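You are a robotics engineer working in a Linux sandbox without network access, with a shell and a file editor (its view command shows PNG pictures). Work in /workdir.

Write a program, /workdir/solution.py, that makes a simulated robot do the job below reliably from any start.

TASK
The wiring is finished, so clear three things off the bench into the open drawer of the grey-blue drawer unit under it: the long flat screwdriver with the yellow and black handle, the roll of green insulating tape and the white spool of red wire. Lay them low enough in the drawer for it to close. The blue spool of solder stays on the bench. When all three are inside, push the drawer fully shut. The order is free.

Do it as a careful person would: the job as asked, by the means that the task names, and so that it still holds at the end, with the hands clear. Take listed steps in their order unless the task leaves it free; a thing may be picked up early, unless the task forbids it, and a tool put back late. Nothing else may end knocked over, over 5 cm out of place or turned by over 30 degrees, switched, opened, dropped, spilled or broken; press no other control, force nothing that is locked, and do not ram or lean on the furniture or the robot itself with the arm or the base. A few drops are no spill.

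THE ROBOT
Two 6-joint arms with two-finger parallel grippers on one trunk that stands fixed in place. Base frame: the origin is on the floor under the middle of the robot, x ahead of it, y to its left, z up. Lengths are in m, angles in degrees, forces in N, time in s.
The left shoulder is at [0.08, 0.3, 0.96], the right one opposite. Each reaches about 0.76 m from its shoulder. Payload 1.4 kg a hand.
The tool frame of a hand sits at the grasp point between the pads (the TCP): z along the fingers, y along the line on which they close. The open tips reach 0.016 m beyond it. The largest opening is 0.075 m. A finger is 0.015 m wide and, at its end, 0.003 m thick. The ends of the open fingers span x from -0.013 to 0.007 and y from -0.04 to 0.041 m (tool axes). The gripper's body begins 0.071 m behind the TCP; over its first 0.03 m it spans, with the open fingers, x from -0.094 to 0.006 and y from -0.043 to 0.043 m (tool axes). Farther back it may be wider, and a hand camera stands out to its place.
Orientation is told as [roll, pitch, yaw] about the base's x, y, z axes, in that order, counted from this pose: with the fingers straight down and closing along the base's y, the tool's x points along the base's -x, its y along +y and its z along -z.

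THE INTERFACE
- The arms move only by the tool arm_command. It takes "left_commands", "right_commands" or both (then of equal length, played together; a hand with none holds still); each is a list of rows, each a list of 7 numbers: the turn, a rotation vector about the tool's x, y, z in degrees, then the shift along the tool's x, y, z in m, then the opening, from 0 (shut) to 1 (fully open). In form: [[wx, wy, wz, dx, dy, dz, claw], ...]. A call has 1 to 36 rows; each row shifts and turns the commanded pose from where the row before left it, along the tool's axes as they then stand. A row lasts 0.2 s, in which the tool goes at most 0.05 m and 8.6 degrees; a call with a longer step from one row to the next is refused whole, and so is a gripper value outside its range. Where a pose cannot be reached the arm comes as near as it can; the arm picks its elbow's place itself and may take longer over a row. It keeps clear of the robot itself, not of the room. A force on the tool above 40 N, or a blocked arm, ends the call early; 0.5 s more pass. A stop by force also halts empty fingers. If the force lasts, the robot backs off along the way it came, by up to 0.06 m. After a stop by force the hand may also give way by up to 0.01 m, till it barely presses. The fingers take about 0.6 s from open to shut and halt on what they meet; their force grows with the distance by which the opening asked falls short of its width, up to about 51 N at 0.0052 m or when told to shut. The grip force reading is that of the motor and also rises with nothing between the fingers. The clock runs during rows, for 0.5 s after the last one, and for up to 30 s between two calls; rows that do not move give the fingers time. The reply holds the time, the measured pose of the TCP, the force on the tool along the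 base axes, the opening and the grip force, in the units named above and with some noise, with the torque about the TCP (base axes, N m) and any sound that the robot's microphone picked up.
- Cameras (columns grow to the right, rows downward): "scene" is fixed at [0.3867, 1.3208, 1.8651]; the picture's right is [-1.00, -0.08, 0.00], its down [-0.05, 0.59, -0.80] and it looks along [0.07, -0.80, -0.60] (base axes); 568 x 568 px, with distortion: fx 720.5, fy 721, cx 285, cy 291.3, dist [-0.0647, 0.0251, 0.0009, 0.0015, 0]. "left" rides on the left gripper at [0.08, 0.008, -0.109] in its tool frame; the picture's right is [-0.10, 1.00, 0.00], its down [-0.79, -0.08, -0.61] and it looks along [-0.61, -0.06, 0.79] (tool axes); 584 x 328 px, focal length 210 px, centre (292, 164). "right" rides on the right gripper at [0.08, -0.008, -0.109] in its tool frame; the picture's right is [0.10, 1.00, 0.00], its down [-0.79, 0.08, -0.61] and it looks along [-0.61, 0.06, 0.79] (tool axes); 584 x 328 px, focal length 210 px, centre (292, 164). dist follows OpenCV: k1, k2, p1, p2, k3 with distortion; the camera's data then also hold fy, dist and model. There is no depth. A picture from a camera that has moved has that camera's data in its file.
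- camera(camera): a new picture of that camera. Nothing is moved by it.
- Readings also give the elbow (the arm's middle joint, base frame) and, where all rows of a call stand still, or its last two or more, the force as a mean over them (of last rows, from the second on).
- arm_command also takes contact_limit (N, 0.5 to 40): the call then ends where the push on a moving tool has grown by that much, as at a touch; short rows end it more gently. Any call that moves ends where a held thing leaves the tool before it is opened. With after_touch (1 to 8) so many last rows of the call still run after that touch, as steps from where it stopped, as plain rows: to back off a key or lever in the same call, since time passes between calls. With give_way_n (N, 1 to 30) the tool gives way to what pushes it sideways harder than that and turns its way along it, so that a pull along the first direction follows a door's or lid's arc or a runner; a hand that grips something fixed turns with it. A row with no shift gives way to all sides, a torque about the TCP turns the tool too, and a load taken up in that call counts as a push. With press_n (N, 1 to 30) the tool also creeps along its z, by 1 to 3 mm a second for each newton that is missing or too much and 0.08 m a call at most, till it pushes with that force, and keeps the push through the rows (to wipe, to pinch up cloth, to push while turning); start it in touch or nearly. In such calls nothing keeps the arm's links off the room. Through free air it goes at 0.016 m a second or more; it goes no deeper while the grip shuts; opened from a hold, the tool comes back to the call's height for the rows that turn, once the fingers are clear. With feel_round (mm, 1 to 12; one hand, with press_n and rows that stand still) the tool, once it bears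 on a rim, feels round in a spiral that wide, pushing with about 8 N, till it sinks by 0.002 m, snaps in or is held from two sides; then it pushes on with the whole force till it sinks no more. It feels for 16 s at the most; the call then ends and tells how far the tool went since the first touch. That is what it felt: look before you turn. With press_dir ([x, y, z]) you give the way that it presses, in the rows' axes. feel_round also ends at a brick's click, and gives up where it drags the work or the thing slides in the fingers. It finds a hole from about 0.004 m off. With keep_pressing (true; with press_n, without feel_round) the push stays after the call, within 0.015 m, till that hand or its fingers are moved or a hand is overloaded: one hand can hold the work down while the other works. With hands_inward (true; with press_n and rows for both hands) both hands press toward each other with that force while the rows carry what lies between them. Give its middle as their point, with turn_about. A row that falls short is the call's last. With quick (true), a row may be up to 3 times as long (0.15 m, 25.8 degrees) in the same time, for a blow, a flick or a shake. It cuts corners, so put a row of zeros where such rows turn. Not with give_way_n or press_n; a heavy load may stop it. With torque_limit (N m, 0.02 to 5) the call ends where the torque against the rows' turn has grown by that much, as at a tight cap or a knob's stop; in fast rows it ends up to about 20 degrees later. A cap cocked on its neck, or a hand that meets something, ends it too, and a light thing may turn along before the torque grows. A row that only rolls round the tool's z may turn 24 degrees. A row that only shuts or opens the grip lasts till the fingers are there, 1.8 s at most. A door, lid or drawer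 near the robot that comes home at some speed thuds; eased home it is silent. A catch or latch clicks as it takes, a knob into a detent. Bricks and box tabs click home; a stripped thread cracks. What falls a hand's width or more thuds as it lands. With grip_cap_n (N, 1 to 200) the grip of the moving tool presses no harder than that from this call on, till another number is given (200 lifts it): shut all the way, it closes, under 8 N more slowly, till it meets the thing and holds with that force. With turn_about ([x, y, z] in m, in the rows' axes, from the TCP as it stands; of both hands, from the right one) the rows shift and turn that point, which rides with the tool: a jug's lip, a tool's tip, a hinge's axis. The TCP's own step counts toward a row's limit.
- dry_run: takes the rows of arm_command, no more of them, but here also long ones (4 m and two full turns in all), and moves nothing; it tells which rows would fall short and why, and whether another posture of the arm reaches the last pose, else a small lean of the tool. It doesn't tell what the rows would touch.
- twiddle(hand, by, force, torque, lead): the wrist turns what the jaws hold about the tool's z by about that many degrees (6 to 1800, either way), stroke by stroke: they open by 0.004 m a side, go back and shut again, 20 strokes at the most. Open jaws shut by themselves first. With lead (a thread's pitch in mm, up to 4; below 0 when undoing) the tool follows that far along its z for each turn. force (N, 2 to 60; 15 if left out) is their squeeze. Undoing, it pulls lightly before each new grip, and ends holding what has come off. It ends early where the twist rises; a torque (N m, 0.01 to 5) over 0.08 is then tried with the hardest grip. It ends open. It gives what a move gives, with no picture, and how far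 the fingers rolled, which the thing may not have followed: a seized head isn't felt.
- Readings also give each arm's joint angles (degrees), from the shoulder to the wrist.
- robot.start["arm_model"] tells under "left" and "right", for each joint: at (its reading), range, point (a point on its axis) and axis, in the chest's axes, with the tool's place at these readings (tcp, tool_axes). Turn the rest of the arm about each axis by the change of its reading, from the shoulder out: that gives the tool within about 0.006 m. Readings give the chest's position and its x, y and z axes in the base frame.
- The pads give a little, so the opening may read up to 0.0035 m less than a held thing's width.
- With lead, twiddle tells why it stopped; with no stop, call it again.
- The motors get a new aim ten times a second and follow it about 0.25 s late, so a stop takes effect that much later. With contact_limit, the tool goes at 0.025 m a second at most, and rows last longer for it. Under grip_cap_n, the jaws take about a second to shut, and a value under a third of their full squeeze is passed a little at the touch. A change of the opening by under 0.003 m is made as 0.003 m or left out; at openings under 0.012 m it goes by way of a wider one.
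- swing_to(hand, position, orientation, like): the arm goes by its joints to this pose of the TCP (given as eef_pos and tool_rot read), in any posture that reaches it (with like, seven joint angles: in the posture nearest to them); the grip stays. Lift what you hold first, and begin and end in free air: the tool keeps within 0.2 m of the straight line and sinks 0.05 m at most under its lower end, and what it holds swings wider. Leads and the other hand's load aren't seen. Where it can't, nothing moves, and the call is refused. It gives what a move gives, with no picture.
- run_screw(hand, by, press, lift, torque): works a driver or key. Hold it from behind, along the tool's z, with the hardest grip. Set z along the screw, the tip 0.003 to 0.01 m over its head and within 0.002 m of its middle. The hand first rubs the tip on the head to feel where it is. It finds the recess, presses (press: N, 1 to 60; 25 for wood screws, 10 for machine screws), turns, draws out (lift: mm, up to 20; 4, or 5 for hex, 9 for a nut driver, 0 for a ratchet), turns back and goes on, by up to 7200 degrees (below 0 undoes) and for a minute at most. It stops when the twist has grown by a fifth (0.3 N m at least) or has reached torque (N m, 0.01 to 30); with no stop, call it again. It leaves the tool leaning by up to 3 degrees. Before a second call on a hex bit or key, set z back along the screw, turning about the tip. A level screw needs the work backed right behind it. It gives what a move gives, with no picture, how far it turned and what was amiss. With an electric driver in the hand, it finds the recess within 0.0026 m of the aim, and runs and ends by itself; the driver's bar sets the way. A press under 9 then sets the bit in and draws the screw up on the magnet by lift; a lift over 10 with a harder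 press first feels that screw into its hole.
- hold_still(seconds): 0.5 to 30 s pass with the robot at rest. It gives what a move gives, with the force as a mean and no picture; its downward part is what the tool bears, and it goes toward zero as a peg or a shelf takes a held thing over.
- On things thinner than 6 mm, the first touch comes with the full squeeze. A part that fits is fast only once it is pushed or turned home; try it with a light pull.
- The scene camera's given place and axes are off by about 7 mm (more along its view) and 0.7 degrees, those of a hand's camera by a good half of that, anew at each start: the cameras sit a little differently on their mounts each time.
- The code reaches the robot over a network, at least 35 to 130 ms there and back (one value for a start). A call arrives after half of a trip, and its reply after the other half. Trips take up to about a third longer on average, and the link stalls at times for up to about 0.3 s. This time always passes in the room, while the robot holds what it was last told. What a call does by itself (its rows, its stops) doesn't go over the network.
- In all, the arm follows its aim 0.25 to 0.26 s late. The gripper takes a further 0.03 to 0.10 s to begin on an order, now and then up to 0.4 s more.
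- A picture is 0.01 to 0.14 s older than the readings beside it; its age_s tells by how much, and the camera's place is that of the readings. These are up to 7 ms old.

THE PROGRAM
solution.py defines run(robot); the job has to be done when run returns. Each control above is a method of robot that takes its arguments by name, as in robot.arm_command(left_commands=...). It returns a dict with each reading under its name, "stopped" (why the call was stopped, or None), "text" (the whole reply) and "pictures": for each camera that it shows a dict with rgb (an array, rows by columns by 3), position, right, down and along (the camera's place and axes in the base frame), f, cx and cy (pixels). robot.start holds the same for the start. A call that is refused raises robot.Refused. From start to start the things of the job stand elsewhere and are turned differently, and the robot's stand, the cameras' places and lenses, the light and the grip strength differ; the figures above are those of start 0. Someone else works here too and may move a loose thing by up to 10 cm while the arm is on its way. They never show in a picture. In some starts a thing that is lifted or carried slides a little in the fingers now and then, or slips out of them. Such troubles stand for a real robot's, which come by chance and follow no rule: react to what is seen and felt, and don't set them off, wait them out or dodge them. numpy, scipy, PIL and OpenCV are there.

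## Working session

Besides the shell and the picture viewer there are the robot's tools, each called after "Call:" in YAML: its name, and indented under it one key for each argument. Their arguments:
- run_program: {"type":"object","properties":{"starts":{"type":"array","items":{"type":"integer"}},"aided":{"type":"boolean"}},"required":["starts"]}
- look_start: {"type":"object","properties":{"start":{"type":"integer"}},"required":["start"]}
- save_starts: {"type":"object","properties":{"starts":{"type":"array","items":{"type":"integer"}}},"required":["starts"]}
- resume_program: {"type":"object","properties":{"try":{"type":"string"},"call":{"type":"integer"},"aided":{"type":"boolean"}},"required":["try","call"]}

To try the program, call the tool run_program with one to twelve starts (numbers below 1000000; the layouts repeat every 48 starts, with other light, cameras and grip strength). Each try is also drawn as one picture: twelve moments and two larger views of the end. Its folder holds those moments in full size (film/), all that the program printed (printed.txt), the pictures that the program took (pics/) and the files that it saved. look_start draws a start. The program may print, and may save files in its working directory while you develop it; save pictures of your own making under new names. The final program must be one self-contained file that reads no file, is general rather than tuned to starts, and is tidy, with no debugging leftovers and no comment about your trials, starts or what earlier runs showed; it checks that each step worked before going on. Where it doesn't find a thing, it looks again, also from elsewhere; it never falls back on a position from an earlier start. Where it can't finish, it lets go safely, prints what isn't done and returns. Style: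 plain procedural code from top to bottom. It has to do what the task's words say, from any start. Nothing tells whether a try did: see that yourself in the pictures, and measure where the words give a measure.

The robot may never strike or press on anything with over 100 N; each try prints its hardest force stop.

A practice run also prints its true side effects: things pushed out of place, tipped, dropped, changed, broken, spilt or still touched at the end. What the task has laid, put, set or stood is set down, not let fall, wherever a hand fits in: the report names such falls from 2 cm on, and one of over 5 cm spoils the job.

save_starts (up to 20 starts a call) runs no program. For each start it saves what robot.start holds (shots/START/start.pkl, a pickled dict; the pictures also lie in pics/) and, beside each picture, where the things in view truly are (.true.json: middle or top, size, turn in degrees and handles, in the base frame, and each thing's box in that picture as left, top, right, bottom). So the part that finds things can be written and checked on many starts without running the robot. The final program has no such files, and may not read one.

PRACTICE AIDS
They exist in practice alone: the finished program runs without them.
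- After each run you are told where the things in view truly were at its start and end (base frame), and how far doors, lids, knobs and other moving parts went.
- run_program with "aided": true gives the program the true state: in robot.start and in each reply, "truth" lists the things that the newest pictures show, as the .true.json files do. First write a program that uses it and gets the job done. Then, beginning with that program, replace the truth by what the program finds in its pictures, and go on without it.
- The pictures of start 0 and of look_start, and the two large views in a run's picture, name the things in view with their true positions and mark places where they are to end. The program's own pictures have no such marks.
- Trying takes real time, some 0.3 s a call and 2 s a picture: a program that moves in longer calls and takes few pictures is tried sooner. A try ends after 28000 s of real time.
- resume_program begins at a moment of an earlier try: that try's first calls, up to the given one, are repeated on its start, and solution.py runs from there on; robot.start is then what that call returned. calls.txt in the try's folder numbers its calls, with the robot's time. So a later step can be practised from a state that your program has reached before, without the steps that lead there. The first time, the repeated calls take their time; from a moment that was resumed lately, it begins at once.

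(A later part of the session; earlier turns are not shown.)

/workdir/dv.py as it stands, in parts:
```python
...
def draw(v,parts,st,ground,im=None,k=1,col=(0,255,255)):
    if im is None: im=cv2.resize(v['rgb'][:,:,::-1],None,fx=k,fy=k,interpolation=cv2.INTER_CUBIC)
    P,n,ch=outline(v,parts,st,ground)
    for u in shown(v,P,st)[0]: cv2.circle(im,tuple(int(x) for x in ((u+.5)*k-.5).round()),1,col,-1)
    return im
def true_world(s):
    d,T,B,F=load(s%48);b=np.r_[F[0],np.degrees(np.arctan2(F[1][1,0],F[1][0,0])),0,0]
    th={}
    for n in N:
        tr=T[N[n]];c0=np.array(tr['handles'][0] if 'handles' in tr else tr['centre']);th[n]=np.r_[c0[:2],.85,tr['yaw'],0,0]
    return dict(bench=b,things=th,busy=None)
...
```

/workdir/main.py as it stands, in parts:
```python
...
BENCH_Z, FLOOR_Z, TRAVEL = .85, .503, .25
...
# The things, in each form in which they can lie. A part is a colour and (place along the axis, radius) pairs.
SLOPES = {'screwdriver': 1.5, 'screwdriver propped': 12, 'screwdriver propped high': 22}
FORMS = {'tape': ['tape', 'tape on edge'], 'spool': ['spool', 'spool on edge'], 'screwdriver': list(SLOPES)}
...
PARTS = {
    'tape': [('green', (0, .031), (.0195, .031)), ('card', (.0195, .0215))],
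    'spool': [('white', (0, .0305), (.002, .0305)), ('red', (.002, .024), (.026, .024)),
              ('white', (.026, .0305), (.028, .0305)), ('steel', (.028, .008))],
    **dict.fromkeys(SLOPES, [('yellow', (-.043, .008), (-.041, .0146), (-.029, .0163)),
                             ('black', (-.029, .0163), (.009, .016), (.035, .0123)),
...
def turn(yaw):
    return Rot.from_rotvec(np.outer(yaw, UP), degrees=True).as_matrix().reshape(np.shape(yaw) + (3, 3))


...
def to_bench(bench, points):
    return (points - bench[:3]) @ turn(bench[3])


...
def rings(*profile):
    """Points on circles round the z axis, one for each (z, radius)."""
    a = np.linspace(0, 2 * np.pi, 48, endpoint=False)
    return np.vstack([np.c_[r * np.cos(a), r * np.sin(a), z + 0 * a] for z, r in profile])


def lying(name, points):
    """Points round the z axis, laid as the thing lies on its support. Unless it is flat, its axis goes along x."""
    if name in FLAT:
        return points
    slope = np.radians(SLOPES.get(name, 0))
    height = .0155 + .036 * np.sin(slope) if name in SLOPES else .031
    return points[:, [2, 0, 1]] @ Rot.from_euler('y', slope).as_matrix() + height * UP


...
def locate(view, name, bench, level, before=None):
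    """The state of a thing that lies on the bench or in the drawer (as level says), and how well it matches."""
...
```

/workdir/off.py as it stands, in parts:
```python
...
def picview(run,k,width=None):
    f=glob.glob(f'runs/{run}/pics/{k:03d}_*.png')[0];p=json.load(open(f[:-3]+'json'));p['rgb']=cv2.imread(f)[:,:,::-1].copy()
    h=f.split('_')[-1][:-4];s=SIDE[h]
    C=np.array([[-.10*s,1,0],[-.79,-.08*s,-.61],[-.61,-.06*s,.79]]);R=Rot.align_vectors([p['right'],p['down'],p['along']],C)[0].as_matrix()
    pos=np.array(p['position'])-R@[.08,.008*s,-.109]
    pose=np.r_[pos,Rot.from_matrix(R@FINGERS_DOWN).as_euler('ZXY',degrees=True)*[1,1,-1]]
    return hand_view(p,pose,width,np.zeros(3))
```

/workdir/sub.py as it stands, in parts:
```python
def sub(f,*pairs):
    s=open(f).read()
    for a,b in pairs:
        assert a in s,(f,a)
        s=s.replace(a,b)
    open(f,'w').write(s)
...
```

```bash
cd /workdir && sed -n 780,1140p main_v3.py
```

```text
            world['reply'] = robot.arm_command(**{hand + '_commands': rows[k:k + 36].tolist()}, **options)
        except robot.Refused:
            world['aim'][hand] = poses[k]
            return False
        if world['reply']['stopped'] or 'out of reach' in world['reply']['text']:
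            world['aim'][hand] = reading(world, hand)
            return False
    world['aim'][hand] = path[-1]
    return True


def lift(robot, world, hand, height, opening=None, step=.03):
    """Moves the hand's aim straight up, or down for a height below 0."""
    return move(robot, world, hand, raised(world['aim'][hand], height), opening, step)


def reach(robot, world, hand, goal, step=.015, tolerance=.004):
    """Moves until the reading itself is at the goal, aiming beyond it by what the soft joints lag."""
    for _ in range(3):
        if not move(robot, world, hand, goal + np.r_[np.clip(lag(world, hand), -.02, .02), 0, 0, 0], step=step):
            return False
        if np.linalg.norm((goal - reading(world, hand))[:3]) < tolerance:
            break
    return True


def travel(robot, world, hand, goal, opening):
    """Takes an empty hand through the free air above the bench's level, after the other one has made room."""
    if world['busy'] not in (None, hand):
        park(robot, world)
    world['busy'] = hand
    for _ in range(2):
        if np.any(abs(world['aim'][hand] - reading(world, hand)) > [.035, .035, .035, 5, 5, 5]):
            world['aim'][hand] = reading(world, hand)
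        if world['aim'][hand][2] < BENCH_Z:
            move(robot, world, hand, aloft(world['aim'][hand]))
        if move(robot, world, hand, route(world, hand, aloft(goal)), opening):
            return goal[2] >= CARRY_Z or move(robot, world, hand, goal)
    return False


def resting(hand):
    return np.r_[shoulder(hand) + [.12, .26 * SIDE[hand], .03], 65 * SIDE[hand], 0, 0]


def park(robot, world):
    """Takes the hand that is at work back to the robot's side."""
    if world['busy']:
        travel(robot, world, world['busy'], resting(world['busy']), 0)
        world['busy'] = None


def carry(robot, world, hand, pose, load):
    """Takes a load to a pose: on a curve above the bench's level, else straight, and slowly near a support."""
    heights = np.array([world['aim'][hand][2], pose[2]])
    if heights.min() > BENCH_Z + .05:
        return move(robot, world, hand, route(world, hand, pose, load), step=.02)
    return move(robot, world, hand, pose, step=.025 if np.ptp(heights) > .15 else .012)


# Looking

def overview(robot):
    return prepare(robot.camera(camera='scene')['pictures']['scene'])


def look(robot, world, hand):
    """A new view from a hand, corrected by the surest measure of its camera's mount so far."""
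    picture = robot.camera(camera=hand)['pictures'][hand]
    pose, width = reading(world, hand), world['reply'][hand + '_width']
    world['mount'][hand] = max(world['mount'][hand], mount_error(picture, pose, width), key=lambda mount: mount[1])
    return hand_view(picture, pose, width, world['mount'][hand][0])


def sight(world, views, name, level=BENCH_Z):
    """Notes where a thing lies, averaged over the views that agree. Gives its state as seen, or None."""
    before = world['things'].get(name)
    fits = [locate(view, name, world['bench'], level, before) for view in views]
    best, found = max(fits, key=lambda f: f[1])
    expected = found > 0 and before is not None and shifted(name, best, before) < .055
    if found < (.4 if expected else .55) - (.09 if level == FLOOR_Z else 0):
        return None
    agreeing = [state for state, match in fits if match > .8 * found and np.linalg.norm((state - best)[:2]) < .07]
    best[:3] = np.mean(agreeing, 0)[:3]
    world['things'][name] = np.r_[best[:2], level, best[3], 0, 0]
    return best


def survey(robot, world):
    """Finds the furniture and the things, from up to three pairs of viewpoints. False if the furniture isn't found."""
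    for hand in SIDE:
        lift(robot, world, hand, .08, 0)
    for ahead, aside, height in ((.30, .17, .97), (.26, .08, 1.0), (.34, .26, 1.02)):
        near, wide = [], []
        for hand, side in SIDE.items():
            between = [.325, .39 * side, .98, 20 * side, 0, 0]
            move(robot, world, hand, [between, [.42, .22 * side, 1.10, -12 * side, 0, 25]])
            wide.append(look(robot, world, hand))
            move(robot, world, hand, [ahead, aside * side, height, -25 * side, 0, 0])
            near.append(look(robot, world, hand))
            move(robot, world, hand, [between, resting(hand)])
        scene = overview(robot)
        world['bench'] = find_furniture(scene, near, wide)
        if world['bench'] is not None:
            for name in FORMS:
                sight(world, [scene], name)
                sight(world, [scene] + near + wide, name)
            return True
    return False


def recheck(robot, world, hand, name):
    """Looks at a thing from where the hand is. Gives its state as seen; if it is gone, it is forgotten."""
    state = sight(world, [look(robot, world, hand)], name, world['things'][name][2])
    if state is None:
        del world['things'][name]
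    return state


def inspect(robot, world, name, spot):
    """Goes to look for a thing round a spot. True if it is seen, flat or on edge; else it is forgotten."""
    plan, form, state = plan_look(world, spot), name, None
    if plan:
        travel(robot, world, *plan, 0)
        view = look(robot, world, plan[0])
        matches = {form: locate(view, form, world['bench'], spot[2], world['things'].get(form))[1]
                   for form in FORMS[thing(name)]}
        form = max(matches, key=matches.get)
        state = sight(world, [view], form, spot[2])
    if state is None or form != name:
        world['things'].pop(name, None)
    return state is not None


def search(robot, world, name):
    """Looks for a lost thing all over the bench and the drawer, every other time with the scene camera first."""
    world['searches'][name] += 1
    if world['searches'][name] % 2:
        park(robot, world)
        if sight(world, [overview(robot)], name) is not None:
            return
    for spot in to_room(world['bench'], np.array(SEARCH_SPOTS)):
        if inspect(robot, world, name, spot):
            return


# Handling

def in_grip(world, plan):
    """Whether the fingers stand as far apart as the thing is wide."""
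    return max(plan['width'] - .012, .0015) < world['reply'][plan['hand'] + '_width'] < plan['width'] + .009


def let_go(robot, world, hand, name):
    """Opens the fingers at a thing that lies on its support, draws them back and looks at it again."""
    lift(robot, world, hand, .006, OPENING[name], step=.002)
    move(robot, world, hand, hovering(world['aim'][hand]), step=.02)
    recheck(robot, world, hand, name)


def take(robot, world, name, plan):
    """Closes in on a thing by sight and grips it. False if it has moved or the grip missed."""
    hand, planned = plan['hand'], world['things'][name]
    if not travel(robot, world, hand, hovering(plan['grasp']), plan['opening']):
        return False
    state = recheck(robot, world, hand, name)
    if state is None or shifted(name, state, planned) > .02:
        return False
    for stage, distance in enumerate((.035, 0, 0)):
        turned = 0 if name in FLAT else wrap(state[3] - planned[3])
        goal = holding(state, plan['grasp'][3:] + [turned, 0, 0], plan['hold'])
        miss = (goal - reading(world, hand))[:3] @ axes(goal)
        if stage == 2 and (np.all(abs(miss) < [.006, .004, .006]) or lag(world, hand)[2] < -.016):
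            break
        reach(robot, world, hand, backed(goal, distance), .01, .004 if distance else np.inf)
        seen = sight(world, [look(robot, world, hand)], name, planned[2])
        if (seen is None and distance) or (seen is not None and shifted(name, seen, state) > .025):
            move(robot, world, hand, hovering(goal))
            return False
        state = state if seen is None else seen
    pressed = -lag(world, hand)[2]
    if pressed > .017:
        lift(robot, world, hand, pressed - .015)
    move(robot, world, hand, world['aim'][hand], 0, grip_cap_n=GRIP_N[thing(name)])
    if in_grip(world, plan):
        return True
    let_go(robot, world, hand, name)
    return False


def pull_nearer(robot, world, name, plan):
    """Slides a thing toward the robot with the shut fingertips on its top, unless it has moved."""
    hand, planned, shift = plan['hand'], world['things'][name], plan['last'] - plan['first']
    back = level_step(bearing(hand, planned)[0], -1)
    if not travel(robot, world, hand, raised(plan['first'] + .07 * back, .07), 0):
        return
    state = recheck(robot, world, hand, name)
    if state is None or shifted(name, state, planned) > .035:
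        return
    reach(robot, world, hand, raised(plan['first'] + (state - planned) * [1, 1, .5, 0, 0, 0] + .015 * back, .03))
    state = recheck(robot, world, hand, name)
    if state is not None and shifted(name, state, planned) < .045:
        error = (state - planned) * [1, 1, 1, 0, 0, 0]
        reach(robot, world, hand, raised(plan['first'] + error, .008), .008)
        if lift(robot, world, hand, -.028, step=.006):
            move(robot, world, hand, world['aim'][hand] + shift - error * (1 - UPWARD), step=.008)
            world['things'][name] = planned + shift
        lift(robot, world, hand, .06, step=.012)
    move(robot, world, hand, raised(world['aim'][hand] + .05 * back, .04))
    state = recheck(robot, world, hand, name) if name in world['things'] else None
    if state is not None and shifted(name, state, planned) < .015:
        world['misses'][name] += 1


def draw_nearer(robot, world, name, plan):
    """Grips the screwdriver and draws it over the bench."""
    hand = plan['hand']
    if take(robot, world, name, plan):
        eased = raised(reading(world, hand), .012)
        move(robot, world, hand, [eased, np.r_[plan['last'][:2], eased[2], plan['last'][3:]]], step=.01)
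        world['things'][name] = plan['state']
        let_go(robot, world, hand, name)


def set_down(robot, world, hand, name, pose, aside):
    """Lowers the held thing to about a pose until it is felt to rest, eases off, lets go and lifts the hand.

    If it comes to rest well above that pose, it has met something, and is lowered again a step aside.
    """
    for steps in range(3):
        spot = pose + steps * aside
        if steps:
            move(robot, world, hand, [raised(spot - aside, .075), raised(spot, .075)], step=.01)
        move(robot, world, hand, raised(spot, .032), step=.008)
        free = max(lag(world, hand)[2], -.004)
        for _ in range(11):
            if free - lag(world, hand)[2] > .005 or not lift(robot, world, hand, -.005):
                break
        if reading(world, hand)[2] - pose[2] < .026:
            break
    lift(robot, world, hand, .007)
    move(robot, world, hand, world['aim'][hand], min(WIDTH[name] + .014, FULL_OPENING))
    move(robot, world, hand, raised(backed(world['aim'][hand], .015), .04), step=.01)


def store(robot, world, name, plan):
    """Lays the held thing in the drawer and checks it there. If it slips out or the way is barred, the hand returns."""
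    hand, way, grasp, state = plan['hand'], plan['way'], reading(world, plan['hand']), world['things'].pop(name)
    load = thing_balls(name, state)
    load[:, :3] = (load[:, :3] - grasp[:3]) @ axes(grasp)
    way_out = [hovering(grasp), aloft(hovering(grasp))] if stored(state) else [raised(backed(grasp, .03), .042)]
    stops = way_out + list(way[:3])
    for k, pose in enumerate(stops):
        if not (carry(robot, world, hand, pose, load) and in_grip(world, plan)):
            for passed in reversed(stops[:k]):
                carry(robot, world, hand, passed, load)
            if in_grip(world, plan):
                set_down(robot, world, hand, name, grasp, 0)
            move(robot, world, hand, hovering(grasp), OPENING[name], step=.015)
            sight(world, [look(robot, world, hand)], name, state[2])
            return
    side = np.sign(to_bench(world['bench'], thing_balls(name, plan['state'])[:, :3])[:, 1].mean())
    set_down(robot, world, hand, name, way[3], level_step(world['bench'][3] - 90, .02 * side))
    world['things'][name] = plan['state']
    views = [look(robot, world, hand)]
    move(robot, world, hand, way[1], step=.015)
    views.append(look(robot, world, hand))
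    if sight(world, views, name, FLOOR_Z) is not None or inspect(robot, world, name, plan['state'][:3]):
        world['laid'].add(thing(name))


def lay_again(robot, world, name):
    """Takes up a thing that has fallen into the drawer and lays it down. Where no hand fits in, it stays as it lies."""
    plan = best_storing(world, name)
    world['retakes'][thing(name)] += 1
    if plan is None or world['retakes'][thing(name)] > RETAKES:
        world['laid'].add(thing(name))
    elif take(robot, world, name, plan):
        store(robot, world, name, plan)


def clear_one(robot, world, names):
    """Stores the thing that is easiest to store, or else brings one nearer, or else takes a closer look at them."""
    plans = {name: plan for name in names if (plan := best_storing(world, name))}
    handy = [name for name in plans if plans[name]['merit'] + .002 * world['pulls'][name] > GOOD_GRASP]
    easiest = max(handy or plans, key=lambda name: plans[name]['score'], default=None)
    if not handy or plans[easiest]['score'] < GOOD_PLAN:
        for name in sorted(names, key=lambda name: world['pulls'][name] // 4):
            plan = name not in handy and plan_nearer(world, name)
            if plan:
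                world['pulls'][name] += 1
                bring_nearer = draw_nearer if 'grasp' in plan else pull_nearer
                bring_nearer(robot, world, name, plan)
                return
    if easiest is None:
        world['impasses'] += 1
        for name in names:
            inspect(robot, world, name, world['things'][name][:3])
    elif take(robot, world, easiest, plans[easiest]):
        store(robot, world, easiest, plans[easiest])


def shut_drawer(robot, world, hands):
    """Pushes the drawer until it goes no farther. True if its catch clicked or it stands where a shut drawer does."""
    plan, inward = plan_push(world, hands), level_step(world['bench'][3], 1)
    if plan is None or not travel(robot, world, plan['hand'], plan['start'], 0):
        return False
    hand, clicked, usual_lag = plan['hand'], False, .02
    if reach(robot, world, hand, plan['start']):
        stroke = line(plan['first'], plan['last'] - .02 * inward, 8)
        creep = stroke[-1] + np.outer(np.arange(1, 19) * .005, inward)
        for pose in [*stroke, *creep]:
            before = reading(world, hand)
            going = move(robot, world, hand, pose, step=.008)
            clicked = clicked or 'click' in world['reply']['text']
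            behind, stalled = lag(world, hand) @ inward[:3], (reading(world, hand) - before) @ inward < .002
            if not going or behind > .07 or (stalled and (clicked or behind > usual_lag + .02)):
                break
            if not stalled:
                usual_lag = max(usual_lag, min(behind, .04))
    short = (plan['last'] - reading(world, hand)) @ inward
    move(robot, world, hand, plan['start'], step=.02)
    return clicked or short < .012


# The job

def run(robot):
    world = dict(reply=robot.start, busy=None, claw=dict.fromkeys(SIDE, 1),
                 mount=dict.fromkeys(SIDE, (np.zeros(3), .4)), things={}, laid=set(),
                 pulls=Counter(), misses=Counter(), searches=Counter(), retakes=Counter(), impasses=0)
    world['aim'] = {hand: reading(world, hand) for hand in SIDE}
    if not survey(robot, world):
        print('Not done: the drawer was not found, so nothing was moved.')
        return

    for _ in range(ROUNDS):
        known = [thing(name) for name in world['things']]
        lost = [name for name in FORMS if name not in known and world['searches'][name] < RETRIES]
        for name in lost:
            search(robot, world, name)
        waiting = [name for name in world['things'] if thing(name) not in world['laid']]
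        fallen = [name for name in waiting if stored(world['things'][name])]
        if fallen:
            lay_again(robot, world, fallen[0])
        elif waiting and world['impasses'] < RETRIES:
            clear_one(robot, world, waiting)
        elif not lost:
            break

    inside = [thing(name) for name, state in world['things'].items() if stored(state)]
    missing = [name for name in FORMS if name not in inside]
    if missing:
        print('Not done: the drawer stays open, as it lacks the ' + ' and the '.join(missing) + '.')
    elif not any(shut_drawer(robot, world, hands) for hands in (SIDE, ['right'], ['left'])):
        print('Not done: all three things are in the drawer, but it did not shut fully.')
    park(robot, world)
```

```bash
cd /workdir && cat off.py && cat sheet.py && cat harness.py && cat mkdrop.sh && cat drop.py && cat dv.py && ls runs/034_start543 runs/034_start543/pics | head -120 && cat runs/034_start543/calls.txt | cut -c1-160 | sed -n 1,200p
```

```text
exec(open('dv.py').read())
import json
def picview(run,k,width=None):
    f=glob.glob(f'runs/{run}/pics/{k:03d}_*.png')[0];p=json.load(open(f[:-3]+'json'));p['rgb']=cv2.imread(f)[:,:,::-1].copy()
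    h=f.split('_')[-1][:-4];s=SIDE[h]
    C=np.array([[-.10*s,1,0],[-.79,-.08*s,-.61],[-.61,-.06*s,.79]]);R=Rot.align_vectors([p['right'],p['down'],p['along']],C)[0].as_matrix()
    pos=np.array(p['position'])-R@[.08,.008*s,-.109]
    pose=np.r_[pos,Rot.from_matrix(R@FINGERS_DOWN).as_euler('ZXY',degrees=True)*[1,1,-1]]
    return hand_view(p,pose,width,np.zeros(3))
import sys,cv2,numpy as np,glob
run=sys.argv[1];ims=[]
for k in sys.argv[2:]:
    f=glob.glob(f'runs/{run}/pics/{int(k):03d}_*.png')[0];im=cv2.imread(f)
    im=cv2.convertScaleAbs(im,alpha=np.clip(190/(np.percentile(im,97)+1),1,3))
    if im.shape[0]>400: im=cv2.resize(im,(328,328));im=cv2.copyMakeBorder(im,0,0,128,128,0)
    cv2.putText(im,f.split('/')[-1],(5,20),0,.6,(0,255,255),2);ims.append(im)
while len(ims)%3: ims.append(0*ims[0])
cv2.imwrite('pics/a.jpg',np.vstack([np.hstack(ims[i:i+3]) for i in range(0,len(ims),3)]))


# ---------------- development harness
import pickle, time, traceback
_L=[];_T=[];_depth=[0];_W=[None];_truth={}
_N={'tape':'insulating tape','spool':'spool of red wire','screwdriver':'flat screwdriver'}
def _f(x):
    if isinstance(x,np.ndarray):
        if x.shape==(6,): return '['+' '.join(f'{v:.3f}' for v in x[:3])+' '+' '.join(f'{v:.0f}' for v in x[3:])+']'
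        return str(x.round(3).tolist()) if x.size<7 else f'<{x.shape}>'
    if isinstance(x,dict): return '' if 'aim' in x else 'view' if 'tones' in x else '{'+' '.join(f'{k}:{_f(v)}' for k,v in x.items())+'}'
    if isinstance(x,(float,np.floating)): return f'{x:.3f}'
    if isinstance(x,(list,tuple)): return '('+','.join(_f(v) for v in x[:5])+')'
    return '' if isinstance(x,_Proxy) else str(x)
def _log(s): _T.append('  '*_depth[0]+s)
class _Proxy:
    def __init__(s,r): s._r=r;s.start=r.start;s.Refused=r.Refused;s.n=0
    def __getattr__(s,name):
        def call(**kw):
            r=getattr(s._r,name)(**kw);s.n+=1
            for t in r.get('truth') or []: _truth[t['name']]=t
            if name=='camera':
                c=kw['camera'];_L.append((f'{len(_L)} {_stack[-1]}',c,dict(pictures=r['pictures'],truth=r.get('truth') or [],reading={k:v for k,v in _W[0]['reply'].items() if k not in('pictures','text')})));_log(f'#{s.n} picture {len(_L)-1} {c}')
            elif name!='dry_run':
                h=kw.get('hand') or ('left' if 'left_commands' in kw else 'right');s.last=(h,r)
                extra=[l for l in r['text'].split('\n') if not l.startswith(('time_s','left_','right_','chest')) and 'joints allow' not in l and 'stops so far' not in l]
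                if extra: _log(f'#{s.n} >> {extra}')
            return r
        return call
_stack=['run']
def _wrap(name,quiet=False):
    g=globals()[name]
    def w(*a,**k):
        for x in a:
            if isinstance(x,dict) and 'aim' in x: _W[0]=x
        if not quiet: _log(f'{name} '+' '.join(filter(None,map(_f,a))));_depth[0]+=1;_stack.append(name+' '+' '.join(x for x in a if isinstance(x,str)))
        t=time.process_time()
        try: r=g(*a,**k)
        finally:
            if not quiet: _depth[0]-=1;_stack.pop()
        if name in('move','set_fingers'):
            W,h=a[1],a[2];rp=W['reply'];d=reading(W,h)-W['aim'][h]
            _log(f"#{a[0].n} t{rp['time_s']} {h[0]} {name[:4]} {_f(W['aim'][h])} off {(d[:3]*1000).round().astype(int).tolist()} {d[3:].round().astype(int).tolist()} F{np.round(rp[h+'_force']).astype(int).tolist()} w{rp[h+'_width']*1000:.1f} g{rp[h+'_grasp_force']:.0f} elb{rp[h+'_joint angles'][3]:.0f}"+('' if r in(True,None) else ' STOPPED'))
        elif name=='locate':
            tr=_truth.get(_N[thing(a[1])]);e=''
            if tr and r[0] is not None:
                c=np.array(tr['handles'][0] if 'handles' in tr else tr['centre']);c[2]=.85 if tr['centre'][2]>.7 else .503;e=f" err {((r[0][:3]-c)*1000).round().astype(int).tolist()}"+(f" {wrap(r[0][3]-tr['yaw']):.0f}" if 'handles' in tr else '')+(f" tilt{tr['tilt']}" if tr['tilt'] else '')
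            if r[1]>.3: _log(f'see {a[1]} {_f(r)}{e}')
        elif quiet: _log(f'{name} '+' '.join(x for x in a if isinstance(x,str))+f' -> {_f(r)} ({time.process_time()-t:.1f}s)')
        else: _log(f'-> {_f(r)}')
        return r
    globals()[name]=w
for _n in ('move','locate','best_storing','plan_pull','plan_draw','plan_push'): _wrap(_n,True)
for _n in ('survey','take','store','pull_nearer','shut_drawer','park','search','inspect','draw_nearer','set_down','lay_again'):
    if _n in globals(): _wrap(_n)
_run=run
def run(robot):
    try: _run(_Proxy(robot))
    except Exception: _log(traceback.format_exc());print(traceback.format_exc()[-600:])
    finally:
        if _W[0]: _log('bench '+_f(_W[0].get('bench'))+' mount '+_f(_W[0]['mount']))
        open('trace.txt','w').write('\n'.join(_T)+'\n');pickle.dump(_L,open('log.pkl','wb'))
sh mk.sh; echo "_DROP=$1;_SPAN=$2;_SEED=${3:-0}" >> solution.py; cat drop.py >> solution.py

# forced drops, to exercise the recovery
_carry,_store=carry,store;_now=[None];_rng=[None]
def store(robot,world,name,plan):
    _now[0]=name
    if _rng[0] is None: _rng[0]=np.random.default_rng(int(robot.start['pictures']['scene']['rgb'].sum())%100000+_SEED)
    return _store(robot,world,name,plan)
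def carry(robot,world,hand,pose,load):
    if _now[0] in _DROP and abs(pose[2]-CARRY_Z)<1e-6 and world['aim'][hand][2]>.9:
        _DROP.remove(_now[0]);p=route(world,hand,pose,load);k=int(len(p)*_rng[0].uniform(*_SPAN))
        move(robot,world,hand,p[:k+1],step=.02)
        q=p[min(k+2,len(p)-1)]
        move(robot,world,hand,q,min(WIDTH[_now[0]]+.02,.075),step=.02);move(robot,world,hand,q,0);_log('FORCED DROP');return False
    return _carry(robot,world,hand,pose,load)
from common import *
import glob,time
exec(open('main.py').read())
N={'tape':'insulating tape','spool':'spool of red wire','screwdriver':'flat screwdriver'}
def logs(pat='runs/009_start*'):
    for f in sorted(glob.glob(pat)):
        try: L=pickle.load(open(f+'/log.pkl','rb'))
        except Exception as e: continue
        s=int(f.split('start')[-1]);_,T0,_,F=load(s%48)
        for t,c,r in L:
            T=dict(T0);T.update({x['name']:x for x in r.get('truth',[])})
            yield s,t,c,r,T,F
def pose(r,h):
    return np.array(r[h+'_eef_pos']),Rot.from_euler('xyz',r[h+'_tool_rot'],degrees=True).as_matrix()@FINGERS_DOWN
def draw(v,parts,st,ground,im=None,k=1,col=(0,255,255)):
    if im is None: im=cv2.resize(v['rgb'][:,:,::-1],None,fx=k,fy=k,interpolation=cv2.INTER_CUBIC)
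    P,n,ch=outline(v,parts,st,ground)
    for u in shown(v,P,st)[0]: cv2.circle(im,tuple(int(x) for x in ((u+.5)*k-.5).round()),1,col,-1)
    return im
def true_world(s):
    d,T,B,F=load(s%48);b=np.r_[F[0],np.degrees(np.arctan2(F[1][1,0],F[1][0,0])),0,0]
    th={}
    for n in N:
        tr=T[N[n]];c0=np.array(tr['handles'][0] if 'handles' in tr else tr['centre']);th[n]=np.r_[c0[:2],.85,tr['yaw'],0,0]
    return dict(bench=b,things=th,busy=None)
def hv(c,r):
    if c=='scene': return prepare(r['pictures'][c])
    return hand_view(r['pictures'][c],reading(dict(reply=r['reading']),c),r['reading'][c+'_width'],np.zeros(3))
def getlog(run): return pickle.load(open(f'runs/{run}/log.pkl','rb'))
runs/034_start543:
calls.txt
film
film.png
pics
printed.txt
solution.py

runs/034_start543/pics:
000_left.json
000_left.png
000_right.json
000_right.png
000_scene.json
000_scene.png
005_left.json
005_left.png
007_left.json
007_left.png
011_right.json
011_right.png
014_right.json
014_right.png
016_scene.json
016_scene.png
019_right.json
019_right.png
022_right.json
022_right.png
024_right.json
024_right.png
046_right.json
046_right.png
049_right.json
049_right.png
053_right.json
053_right.png
058_right.json
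058_right.png
060_right.json
060_right.png
062_right.json
062_right.png
070_right.json
070_right.png
073_scene.json
073_scene.png
076_left.json
076_left.png
078_left.json
078_left.png
082_left.json
082_left.png
087_left.json
087_left.png
091_left.json
091_left.png
095_left.json
095_left.png
102_left.json
102_left.png
105_left.json
105_left.png
108_left.json
108_left.png
110_left.json
110_left.png
131_left.json
131_left.png
133_left.json
133_left.png
1 1.2 s arm_command
2 2.6 s arm_command
3 6.0 s arm_command
4 6.1 s camera
5 8.1 s arm_command
6 8.2 s camera
7 11.7 s arm_command
8 14.8 s arm_command
9 14.9 s camera
10 16.9 s arm_command
11 16.9 s camera
12 20.6 s arm_command
13 20.7 s camera
14 30.9 s arm_command
15 31.0 s camera
16 33.2 s arm_command
17 34.0 s arm_command
18 34.0 s camera
19 35.4 s arm_command
20 35.5 s camera
21 37.1 s arm_command
22 39.1 s arm_command
23 43.8 s arm_command
24 47.0 s arm_command
25 48.5 s arm_command
26 49.5 s arm_command
27 50.2 s arm_command
28 51.1 s arm_command
29 51.9 s arm_command
30 52.6 s arm_command
31 53.4 s arm_command
32 54.1 s arm_command
33 54.9 s arm_command
34 55.7 s arm_command
35 56.5 s arm_command
36 57.4 s arm_command
37 59.2 s arm_command
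38 59.2 s camera
39 60.4 s arm_command
40 60.5 s camera
41 65.6 s arm_command
42 67.9 s arm_command
43 68.0 s camera
44 70.3 s arm_command
45 71.1 s arm_command
46 71.8 s arm_command
47 71.9 s camera
48 73.4 s arm_command
49 73.4 s camera
50 74.4 s arm_command
51 74.5 s camera
52 76.5 s arm_command
53 78.4 s arm_command
54 81.6 s arm_command
55 83.9 s arm_command
56 85.3 s arm_command
57 85.3 s camera
58 91.8 s arm_command
59 91.9 s camera
60 97.4 s arm_command
61 97.6 s camera
62 100.3 s arm_command
63 100.4 s camera
64 103.0 s arm_command
65 105.7 s arm_command
66 105.8 s camera
67 108.7 s arm_command
68 110.3 s arm_command
69 113.1 s arm_command
70 113.2 s camera
71 116.8 s arm_command
72 121.1 s arm_command
73 121.1 s camera
74 123.0 s arm_command
75 123.7 s arm_command
76 123.8 s camera
77 125.0 s arm_command
78 126.5 s arm_command
79 130.3 s arm_command
80 131.9 s arm_command
81 133.0 s arm_command
82 133.1 s camera
83 140.8 s arm_command
84 140.8 s camera
85 142.9 s arm_command
86 143.6 s arm_command
87 143.9 s camera
88 145.3 s arm_command
89 145.4 s camera
90 147.0 s arm_command
91 149.1 s arm_command
92 152.8 s arm_command
93 156.0 s arm_command
94 157.7 s arm_command
95 158.7 s arm_command
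96 159.4 s arm_command
97 160.2 s arm_command
98 161.0 s arm_command
99 161.7 s arm_command
100 162.5 s arm_command
101 163.3 s arm_command
102 164.0 s arm_command
103 164.8 s arm_command
104 165.6 s arm_command
105 166.5 s arm_command
106 168.4 s arm_command
107 168.4 s camera
108 169.8 s arm_command
109 169.9 s camera
110 173.4 s arm_command
111 176.4 s arm_command
112 179.6 s arm_command
113 180.4 s arm_command
114 181.9 s arm_command
115 183.5 s arm_command
116 185.1 s arm_command
117 186.6 s arm_command
118 188.2 s arm_command
119 189.8 s arm_command
120 191.3 s arm_command
121 192.9 s arm_command
122 193.7 s arm_command
123 194.4 s arm_command
124 195.2 s arm_command
125 195.9 s arm_command
126 196.7 s arm_command
127 197.6 s arm_command
128 200.9 s arm_command
129 204.7 s arm_command
130 205.6 s arm_command
131 208.8 s arm_command
132 209.6 s arm_command
133 211.1 s arm_command
134 212.8 s arm_command
135 214.4 s arm_command
136 215.9 s arm_command
137 217.5 s arm_command
138 219.1 s arm_command
139 220.6 s arm_command
140 222.2 s arm_command
141 223.0 s arm_command
142 223.7 s arm_command
143 224.5 s arm_command
144 225.5 s arm_command
145 228.7 s arm_command
146 231.8 s arm_command
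147 235.3 s arm_command
```

```bash
cd /workdir && python sheet.py 034_start543 53 58 60 62 70 73 76 78 82 87 131 133 && cat runs/034_start543/printed.txt
```

```text
Not done: all three things are in the drawer, but it did not shut fully.
```

View /workdir/pics/a.jpg

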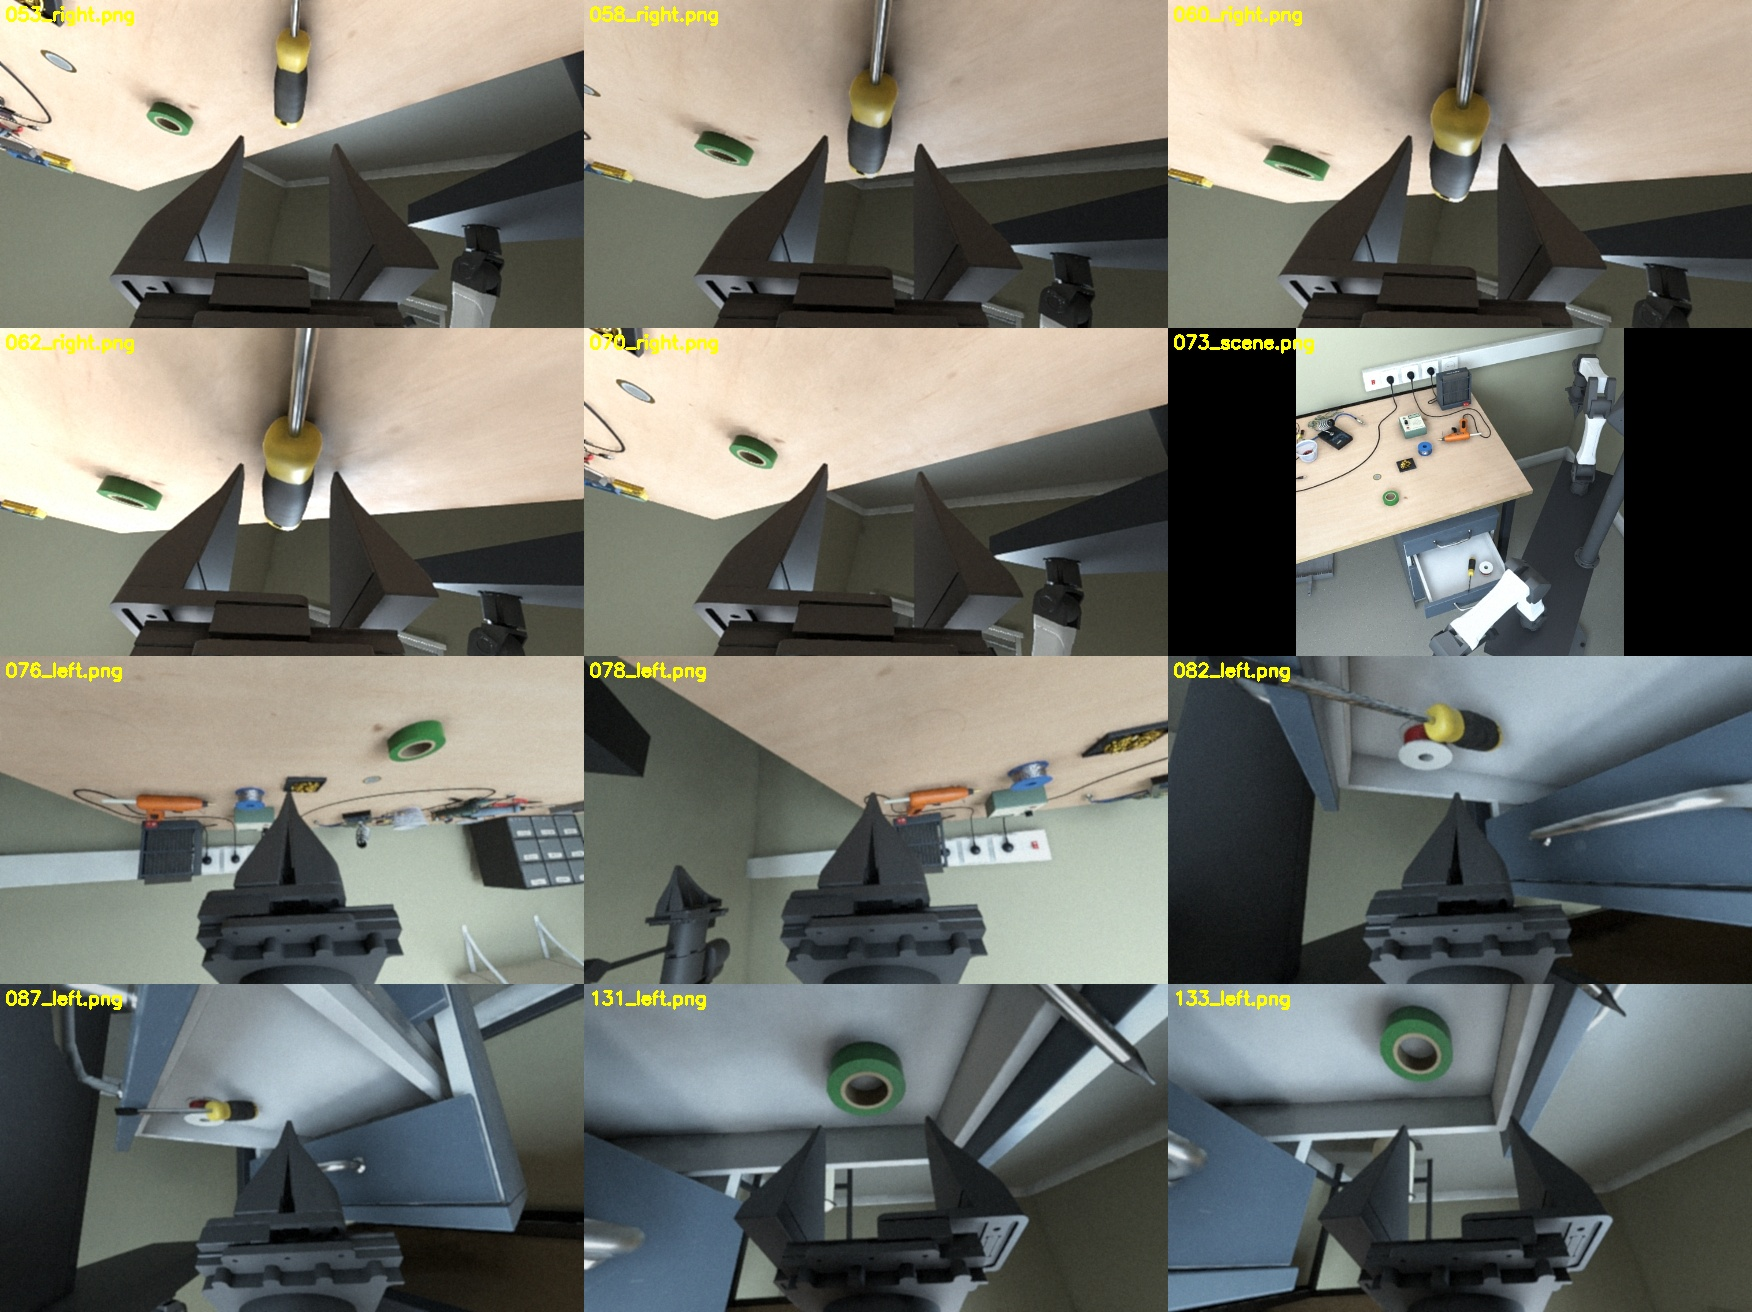

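```bash
cd /workdir && cat sub.py && python - <<'E'
from sub import *
sub("SLOPES = {'screwdriver': 1.5, 'screwdriver propped': 12, 'screwdriver propped high': 22}","SLOPES = {'screwdriver': -1.5, 'screwdriver propped': 12, 'screwdriver propped high': 22}")
sub("height = .0155 + .036 * np.sin(slope) if name in SLOPES else .031","height = .0165 + .034 * max(np.sin(slope), 0) if name in SLOPES else .031")
E
sed -n 158,170p main.py
cat > t50.py <<'E'
exec(open('off.py').read())
W=true_world(543);print(W)
for k in (82,87):
    v=picview('034_start543',k,0)
    for f in FORMS['screwdriver']:
        st,m=locate(v,f,W['bench'],FLOOR_Z)
        print(k,f,round(m,2),None if st is None else (st.round(3),to_bench(W['bench'],st[:3]).round(3)))
    st,m=locate(v,'spool',W['bench'],FLOOR_Z);print('spool',m,None if st is None else to_bench(W['bench'],st[:3]).round(3))
E
python t50.py
```

```text
def sub(f,*pairs):
    s=open(f).read()
    for a,b in pairs:
        assert a in s,(f,a)
        s=s.replace(a,b)
    open(f,'w').write(s)
def between(f,a,b,new):
    s=open(f).read();i=s.index(a);j=s.index(b,i+1) if b else len(s)
    open(f,'w').write(s[:i]+new+s[j:])
    return np.vstack([np.c_[r * np.cos(a), r * np.sin(a), z + 0 * a] for z, r in profile])


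def lying(name, points):
    """Points round the z axis, laid as the thing lies on its support. Unless it is flat, its axis goes along x."""
    if name in FLAT:
        return points
    slope = np.radians(SLOPES.get(name, 0))
    height = .0155 + .036 * np.sin(slope) if name in SLOPES else .031
    return points[:, [2, 0, 1]] @ Rot.from_euler('y', slope).as_matrix() + height * UP


def thing(name):
{'bench': array([  0.286,   0.18 ,   0.   , -45.   ,   0.   ,   0.   ]), 'things': {'tape': array([  0.717,   0.055,   0.85 , -25.   ,   0.   ,   0.   ]), 'spool': array([  0.502,  -0.317,   0.85 , 106.   ,   0.   ,   0.   ]), 'screwdriver': array([ 5.23e-01, -5.80e-02,  8.50e-01, -9.20e+01,  0.00e+00,  0.00e+00])}, 'busy': None}
82 screwdriver 0.29 (array([ 3.84000e-01, -2.00000e-03,  5.04000e-01,  1.26302e+02,
       -4.31000e-01, -5.59000e-01]), array([ 0.198, -0.059,  0.504]))
82 screwdriver propped 0.61 (array([ 3.78000e-01,  3.00000e-03,  5.06000e-01,  1.08563e+02,
       -7.48500e+00, -3.27500e+00]), array([ 0.19 , -0.06 ,  0.506]))
82 screwdriver propped high 0.18 (array([ 3.77000e-01,  1.40000e-02,  5.01000e-01,  1.08934e+02,
       -4.39800e+00, -1.60800e+00]), array([ 0.181, -0.053,  0.501]))
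spool 0.58172953 [ 0.149 -0.117  0.493]
87 screwdriver 0.55 (array([ 3.62000e-01, -5.00000e-03,  5.02000e-01, -1.80489e+02,
       -4.15000e-01,  4.14700e+00]), array([ 0.185, -0.077,  0.502]))
87 screwdriver propped 0.19 (array([ 4.05000e-01,  5.00000e-02,  5.04000e-01, -1.94288e+02,
        2.05000e+00,  1.99400e+00]), array([ 0.176, -0.008,  0.504]))
87 screwdriver propped high 0.19 (array([ 4.19000e-01,  7.60000e-02,  5.04000e-01, -1.89188e+02,
        1.72400e+00,  6.77000e-01]), array([0.168, 0.02 , 0.504]))
spool 0.53994244 [ 0.152 -0.127  0.499]Traceback (most recent call last):
  File "<stdin>", line 2, in <module>
  File "/workdir/sub.py", line 2, in sub
    s=open(f).read()
      ~~~~^^^
FileNotFoundError: [Errno 2] No such file or directory: "SLOPES = {'screwdriver': 1.5, 'screwdriver propped': 12, 'screwdriver propped high': 22}"
```

```bash
cd /workdir && python - <<'E'
from sub import *
sub('main.py',("SLOPES = {'screwdriver': 1.5, 'screwdriver propped': 12, 'screwdriver propped high': 22}","SLOPES = {'screwdriver': -1.5, 'screwdriver propped': 12, 'screwdriver propped high': 22}"),
("height = .0155 + .036 * np.sin(slope) if name in SLOPES else .031","height = .0165 + .034 * max(np.sin(slope), 0) if name in SLOPES else .031"))
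E
cat > t50.py <<'E'
exec(open('off.py').read())
np.set_printoptions(suppress=True,precision=3,linewidth=150)
W=true_world(543);ims=[]
for k in (82,87):
    v=picview('034_start543',k,0);row=[]
    for f in FORMS['screwdriver']:
        st,m=locate(v,f,W['bench'],FLOOR_Z)
        print(k,f,round(m,2),None if st is None else (st.round(3),to_bench(W['bench'],st[:3]).round(3)))
        parts=[(lying(f, rings(*profile)), colour) for colour, *profile in PARTS[f]]
        row.append(draw(v,parts,st,'pale',k=2)[:400,100:800])
    ims.append(np.hstack(row))
cv2.imwrite('pics/a.jpg',np.vstack(ims))
E
python t50.py; grep -i -n "screwdriver" -A3 runs/034_start543/*.txt | head
```

```text
82 screwdriver 0.27 (array([  0.376,   0.006,   0.504, 308.307,  -1.863,  -1.55 ]), array([ 0.186, -0.06 ,  0.504]))
82 screwdriver propped 0.62 (array([  0.378,   0.003,   0.506, 108.504,  -7.531,  -3.216]), array([ 0.19 , -0.06 ,  0.506]))
82 screwdriver propped high 0.19 (array([  0.377,   0.014,   0.501, 108.299,  -4.65 ,  -1.693]), array([ 0.181, -0.053,  0.501]))
87 screwdriver 0.53 (array([   0.368,   -0.   ,    0.502, -177.464,   -0.728,    2.39 ]), array([ 0.185, -0.07 ,  0.502]))
87 screwdriver propped 0.21 (array([   0.418,    0.061,    0.504, -183.911,    2.123,   -0.351]), array([0.177, 0.01 , 0.504]))
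87 screwdriver propped high 0.19 (array([   0.419,    0.075,    0.504, -189.064,    1.654,    0.78 ]), array([0.168, 0.02 , 0.504]))
```

View /workdir/pics/a.jpg

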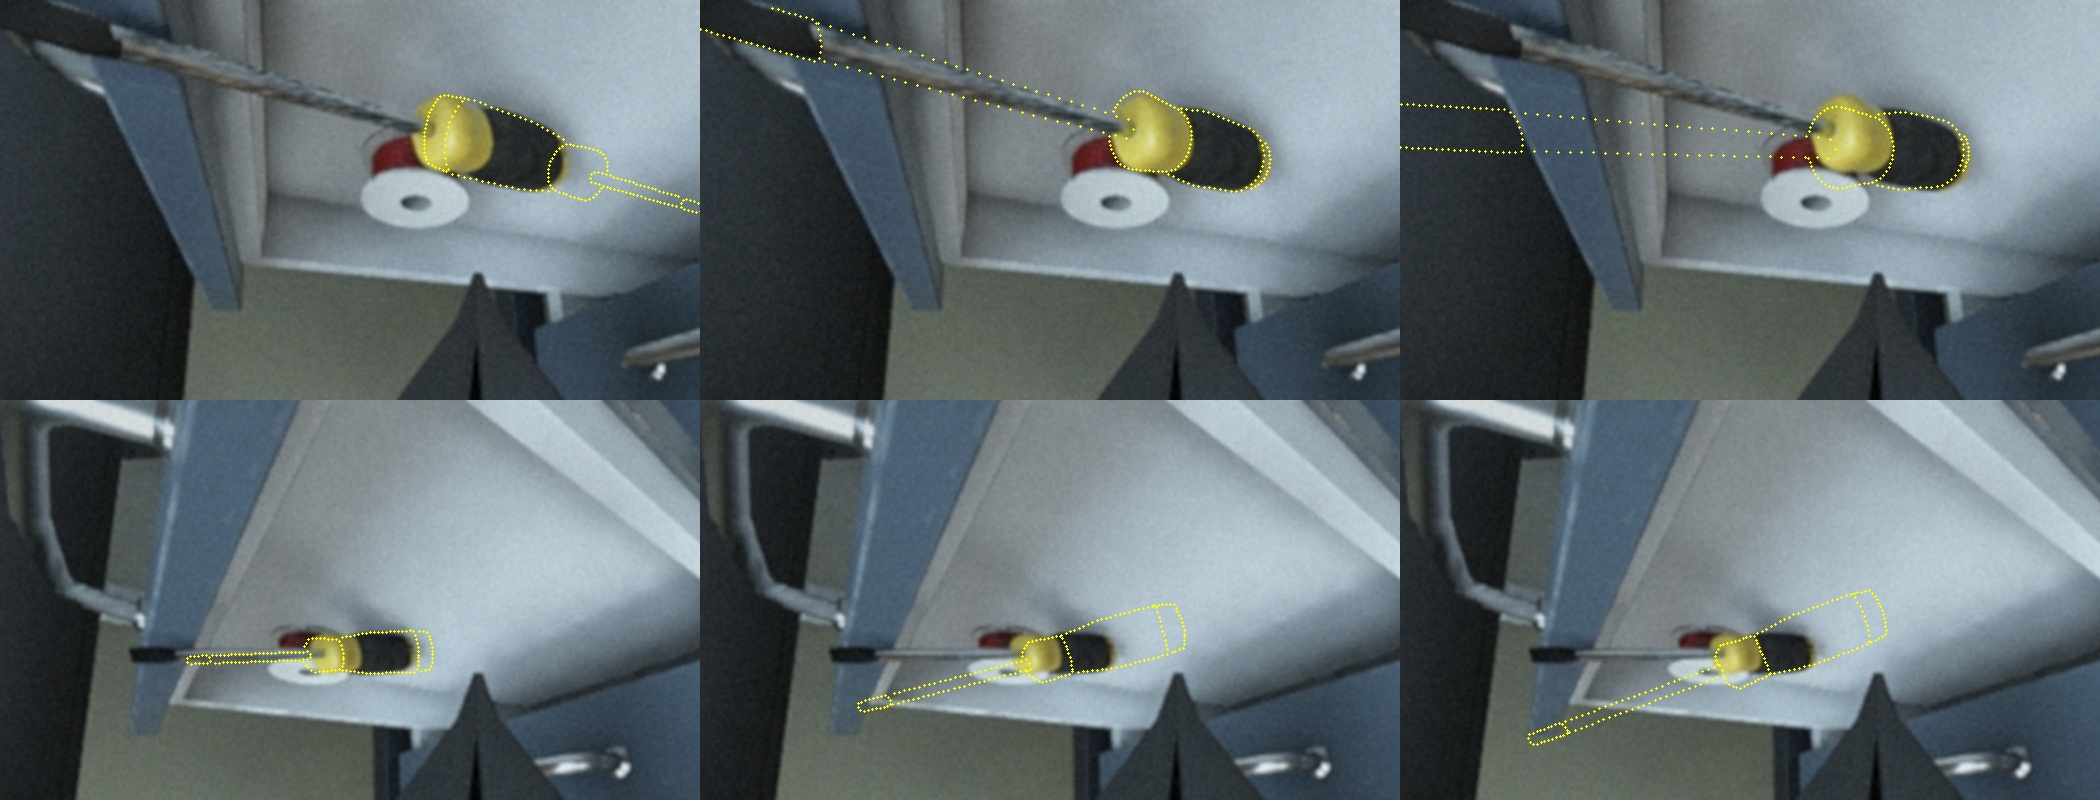

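```bash
cd /workdir && cat >> t50.py <<'E'
for k in (82,87):
    v=picview('034_start543',k,0);print(k,'camera',to_bench(W['bench'],v['position']),'tcp',to_bench(W['bench'],v['pivot']),v['axes'][2]@turn(W['bench'][3]))
E
python t50.py | tail -2
cat > solution.py <<'E'
def run(robot):
    r=robot.camera(camera='scene')
    for t in r['truth']:
        if 'screwdriver' in t['name'] or 'spool' in t['name']: print(t)
E
echo
```

```text
82 camera [0.083 0.097 0.65 ] tcp [ 0.142 -0.02   0.617] [ 0.436 -0.871 -0.227]
87 camera [0.04  0.225 0.652] tcp [0.127 0.127 0.619] [ 0.646 -0.73  -0.22 ]
```

Call:
resume_program:
  try: "034_start543"
  call: 59
  aided: true

```text
start 543: the program ran to its end; ended at 92 s after 1 calls; force stops 0; side effects: flat screwdriver was dropped, not set down; flat screwdriver was let fall 34 cm into its place; picture: runs/035_start543/film.png
truly, at the start (base frame, m): flat screwdriver middle [0.521, -0.118, 0.865], turned -92.0 degrees; second drawer inside top [0.479, -0.013, 0.503], turned -135.0 degrees; insulating tape middle [0.717, 0.055, 0.859], turned -25.0 degrees; spool of red wire middle [0.502, -0.317, 0.864], turned 106.0 degrees; second drawer middle [0.439, 0.027, 0.511], slid to 0.25 (shut 0.0, open 0.395); hot glue gun middle [0.661, -0.397, 0.865], turned 126.0 degrees; glue gun trigger middle [0.653, -0.394, 0.865], turned to -0.0 degrees (shut 0.0, open 24.0); spool of solder middle [0.721, -0.24, 0.864], turned -135.0 degrees; glue gun cord middle [0.7, -0.509, 0.857]; top drawer middle [0.616, -0.149, 0.616], slid to 0.0 (shut 0.0, open 0.395); brass tip cleaner middle [0.753, -0.131, 0.859], turned -135.0 degrees; tip cleaner tray middle [0.753, -0.131, 0.854], turned -135.0 degrees; fume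 fan switch middle [0.685, -0.593, 0.864], turned to -12.0 degrees (shut -12.0, open 12.0); used carbon filter middle [0.733, -0.578, 0.954]; test amplifier middle [0.838, -0.343, 0.873], turned -135.0 degrees
truly, at the end (base frame, m): flat screwdriver middle [0.357, 0.074, 0.548], turned 112.0 degrees; second drawer inside top [0.479, -0.013, 0.503], turned -135.0 degrees; insulating tape middle [0.717, 0.055, 0.859], turned -25.0 degrees; spool of red wire middle [0.319, 0.003, 0.517], turned -165.0 degrees; second drawer middle [0.439, 0.027, 0.511], slid to 0.2501 (shut 0.0, open 0.395)
truly, parts that move: second drawer slides from 0 (shut) to 395 (open) mm: 250 at the start, 250 to 250.1 on the way, 250.1 at the end; glue gun trigger turns from 0 (shut) to 24 (open) degrees: -0 at the start, -0 to -0 on the way, -0 at the end; top drawer slides from 0 (shut) to 395 (open) mm: 0 at the start, 0 to 0 on the way, 0 at the end; fume fan switch turns from -12 (shut) to 12 (open) degrees: -12 at the start, -12 to -12 on the way, -12 at the end; amplifier gain knob turns from 0 (shut) to 270 (open) degrees: 0 at the start, 0 to 0 on the way, 0 at the end; third drawer slides from 0 (shut) to 395 (open) mm: 0 at the start, 0 to 0 on the way, 0 at the end; bottom drawer slides from 0 (shut) to 395 (open) mm: 0 at the start, 0 to 0 on the way, 0 at the end
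{'name': 'flat screwdriver', 'centre': [0.357, 0.074, 0.548], 'size': [0.214, 0.034, 0.031], 'yaw': 112.0, 'tilt': 81, 'foot_top_z': [0.493, 0.602], 'handles': [[0.378, 0.022, 0.527]]}
{'name': 'spool of red wire', 'centre': [0.319, 0.003, 0.517], 'size': [0.062, 0.059, 0.028], 'yaw': -165.0, 'tilt': 0, 'foot_top_z': [0.503, 0.531]}
```

```bash
cd /workdir && cp main_v3.py solution.py
```

```text
(no output)
```

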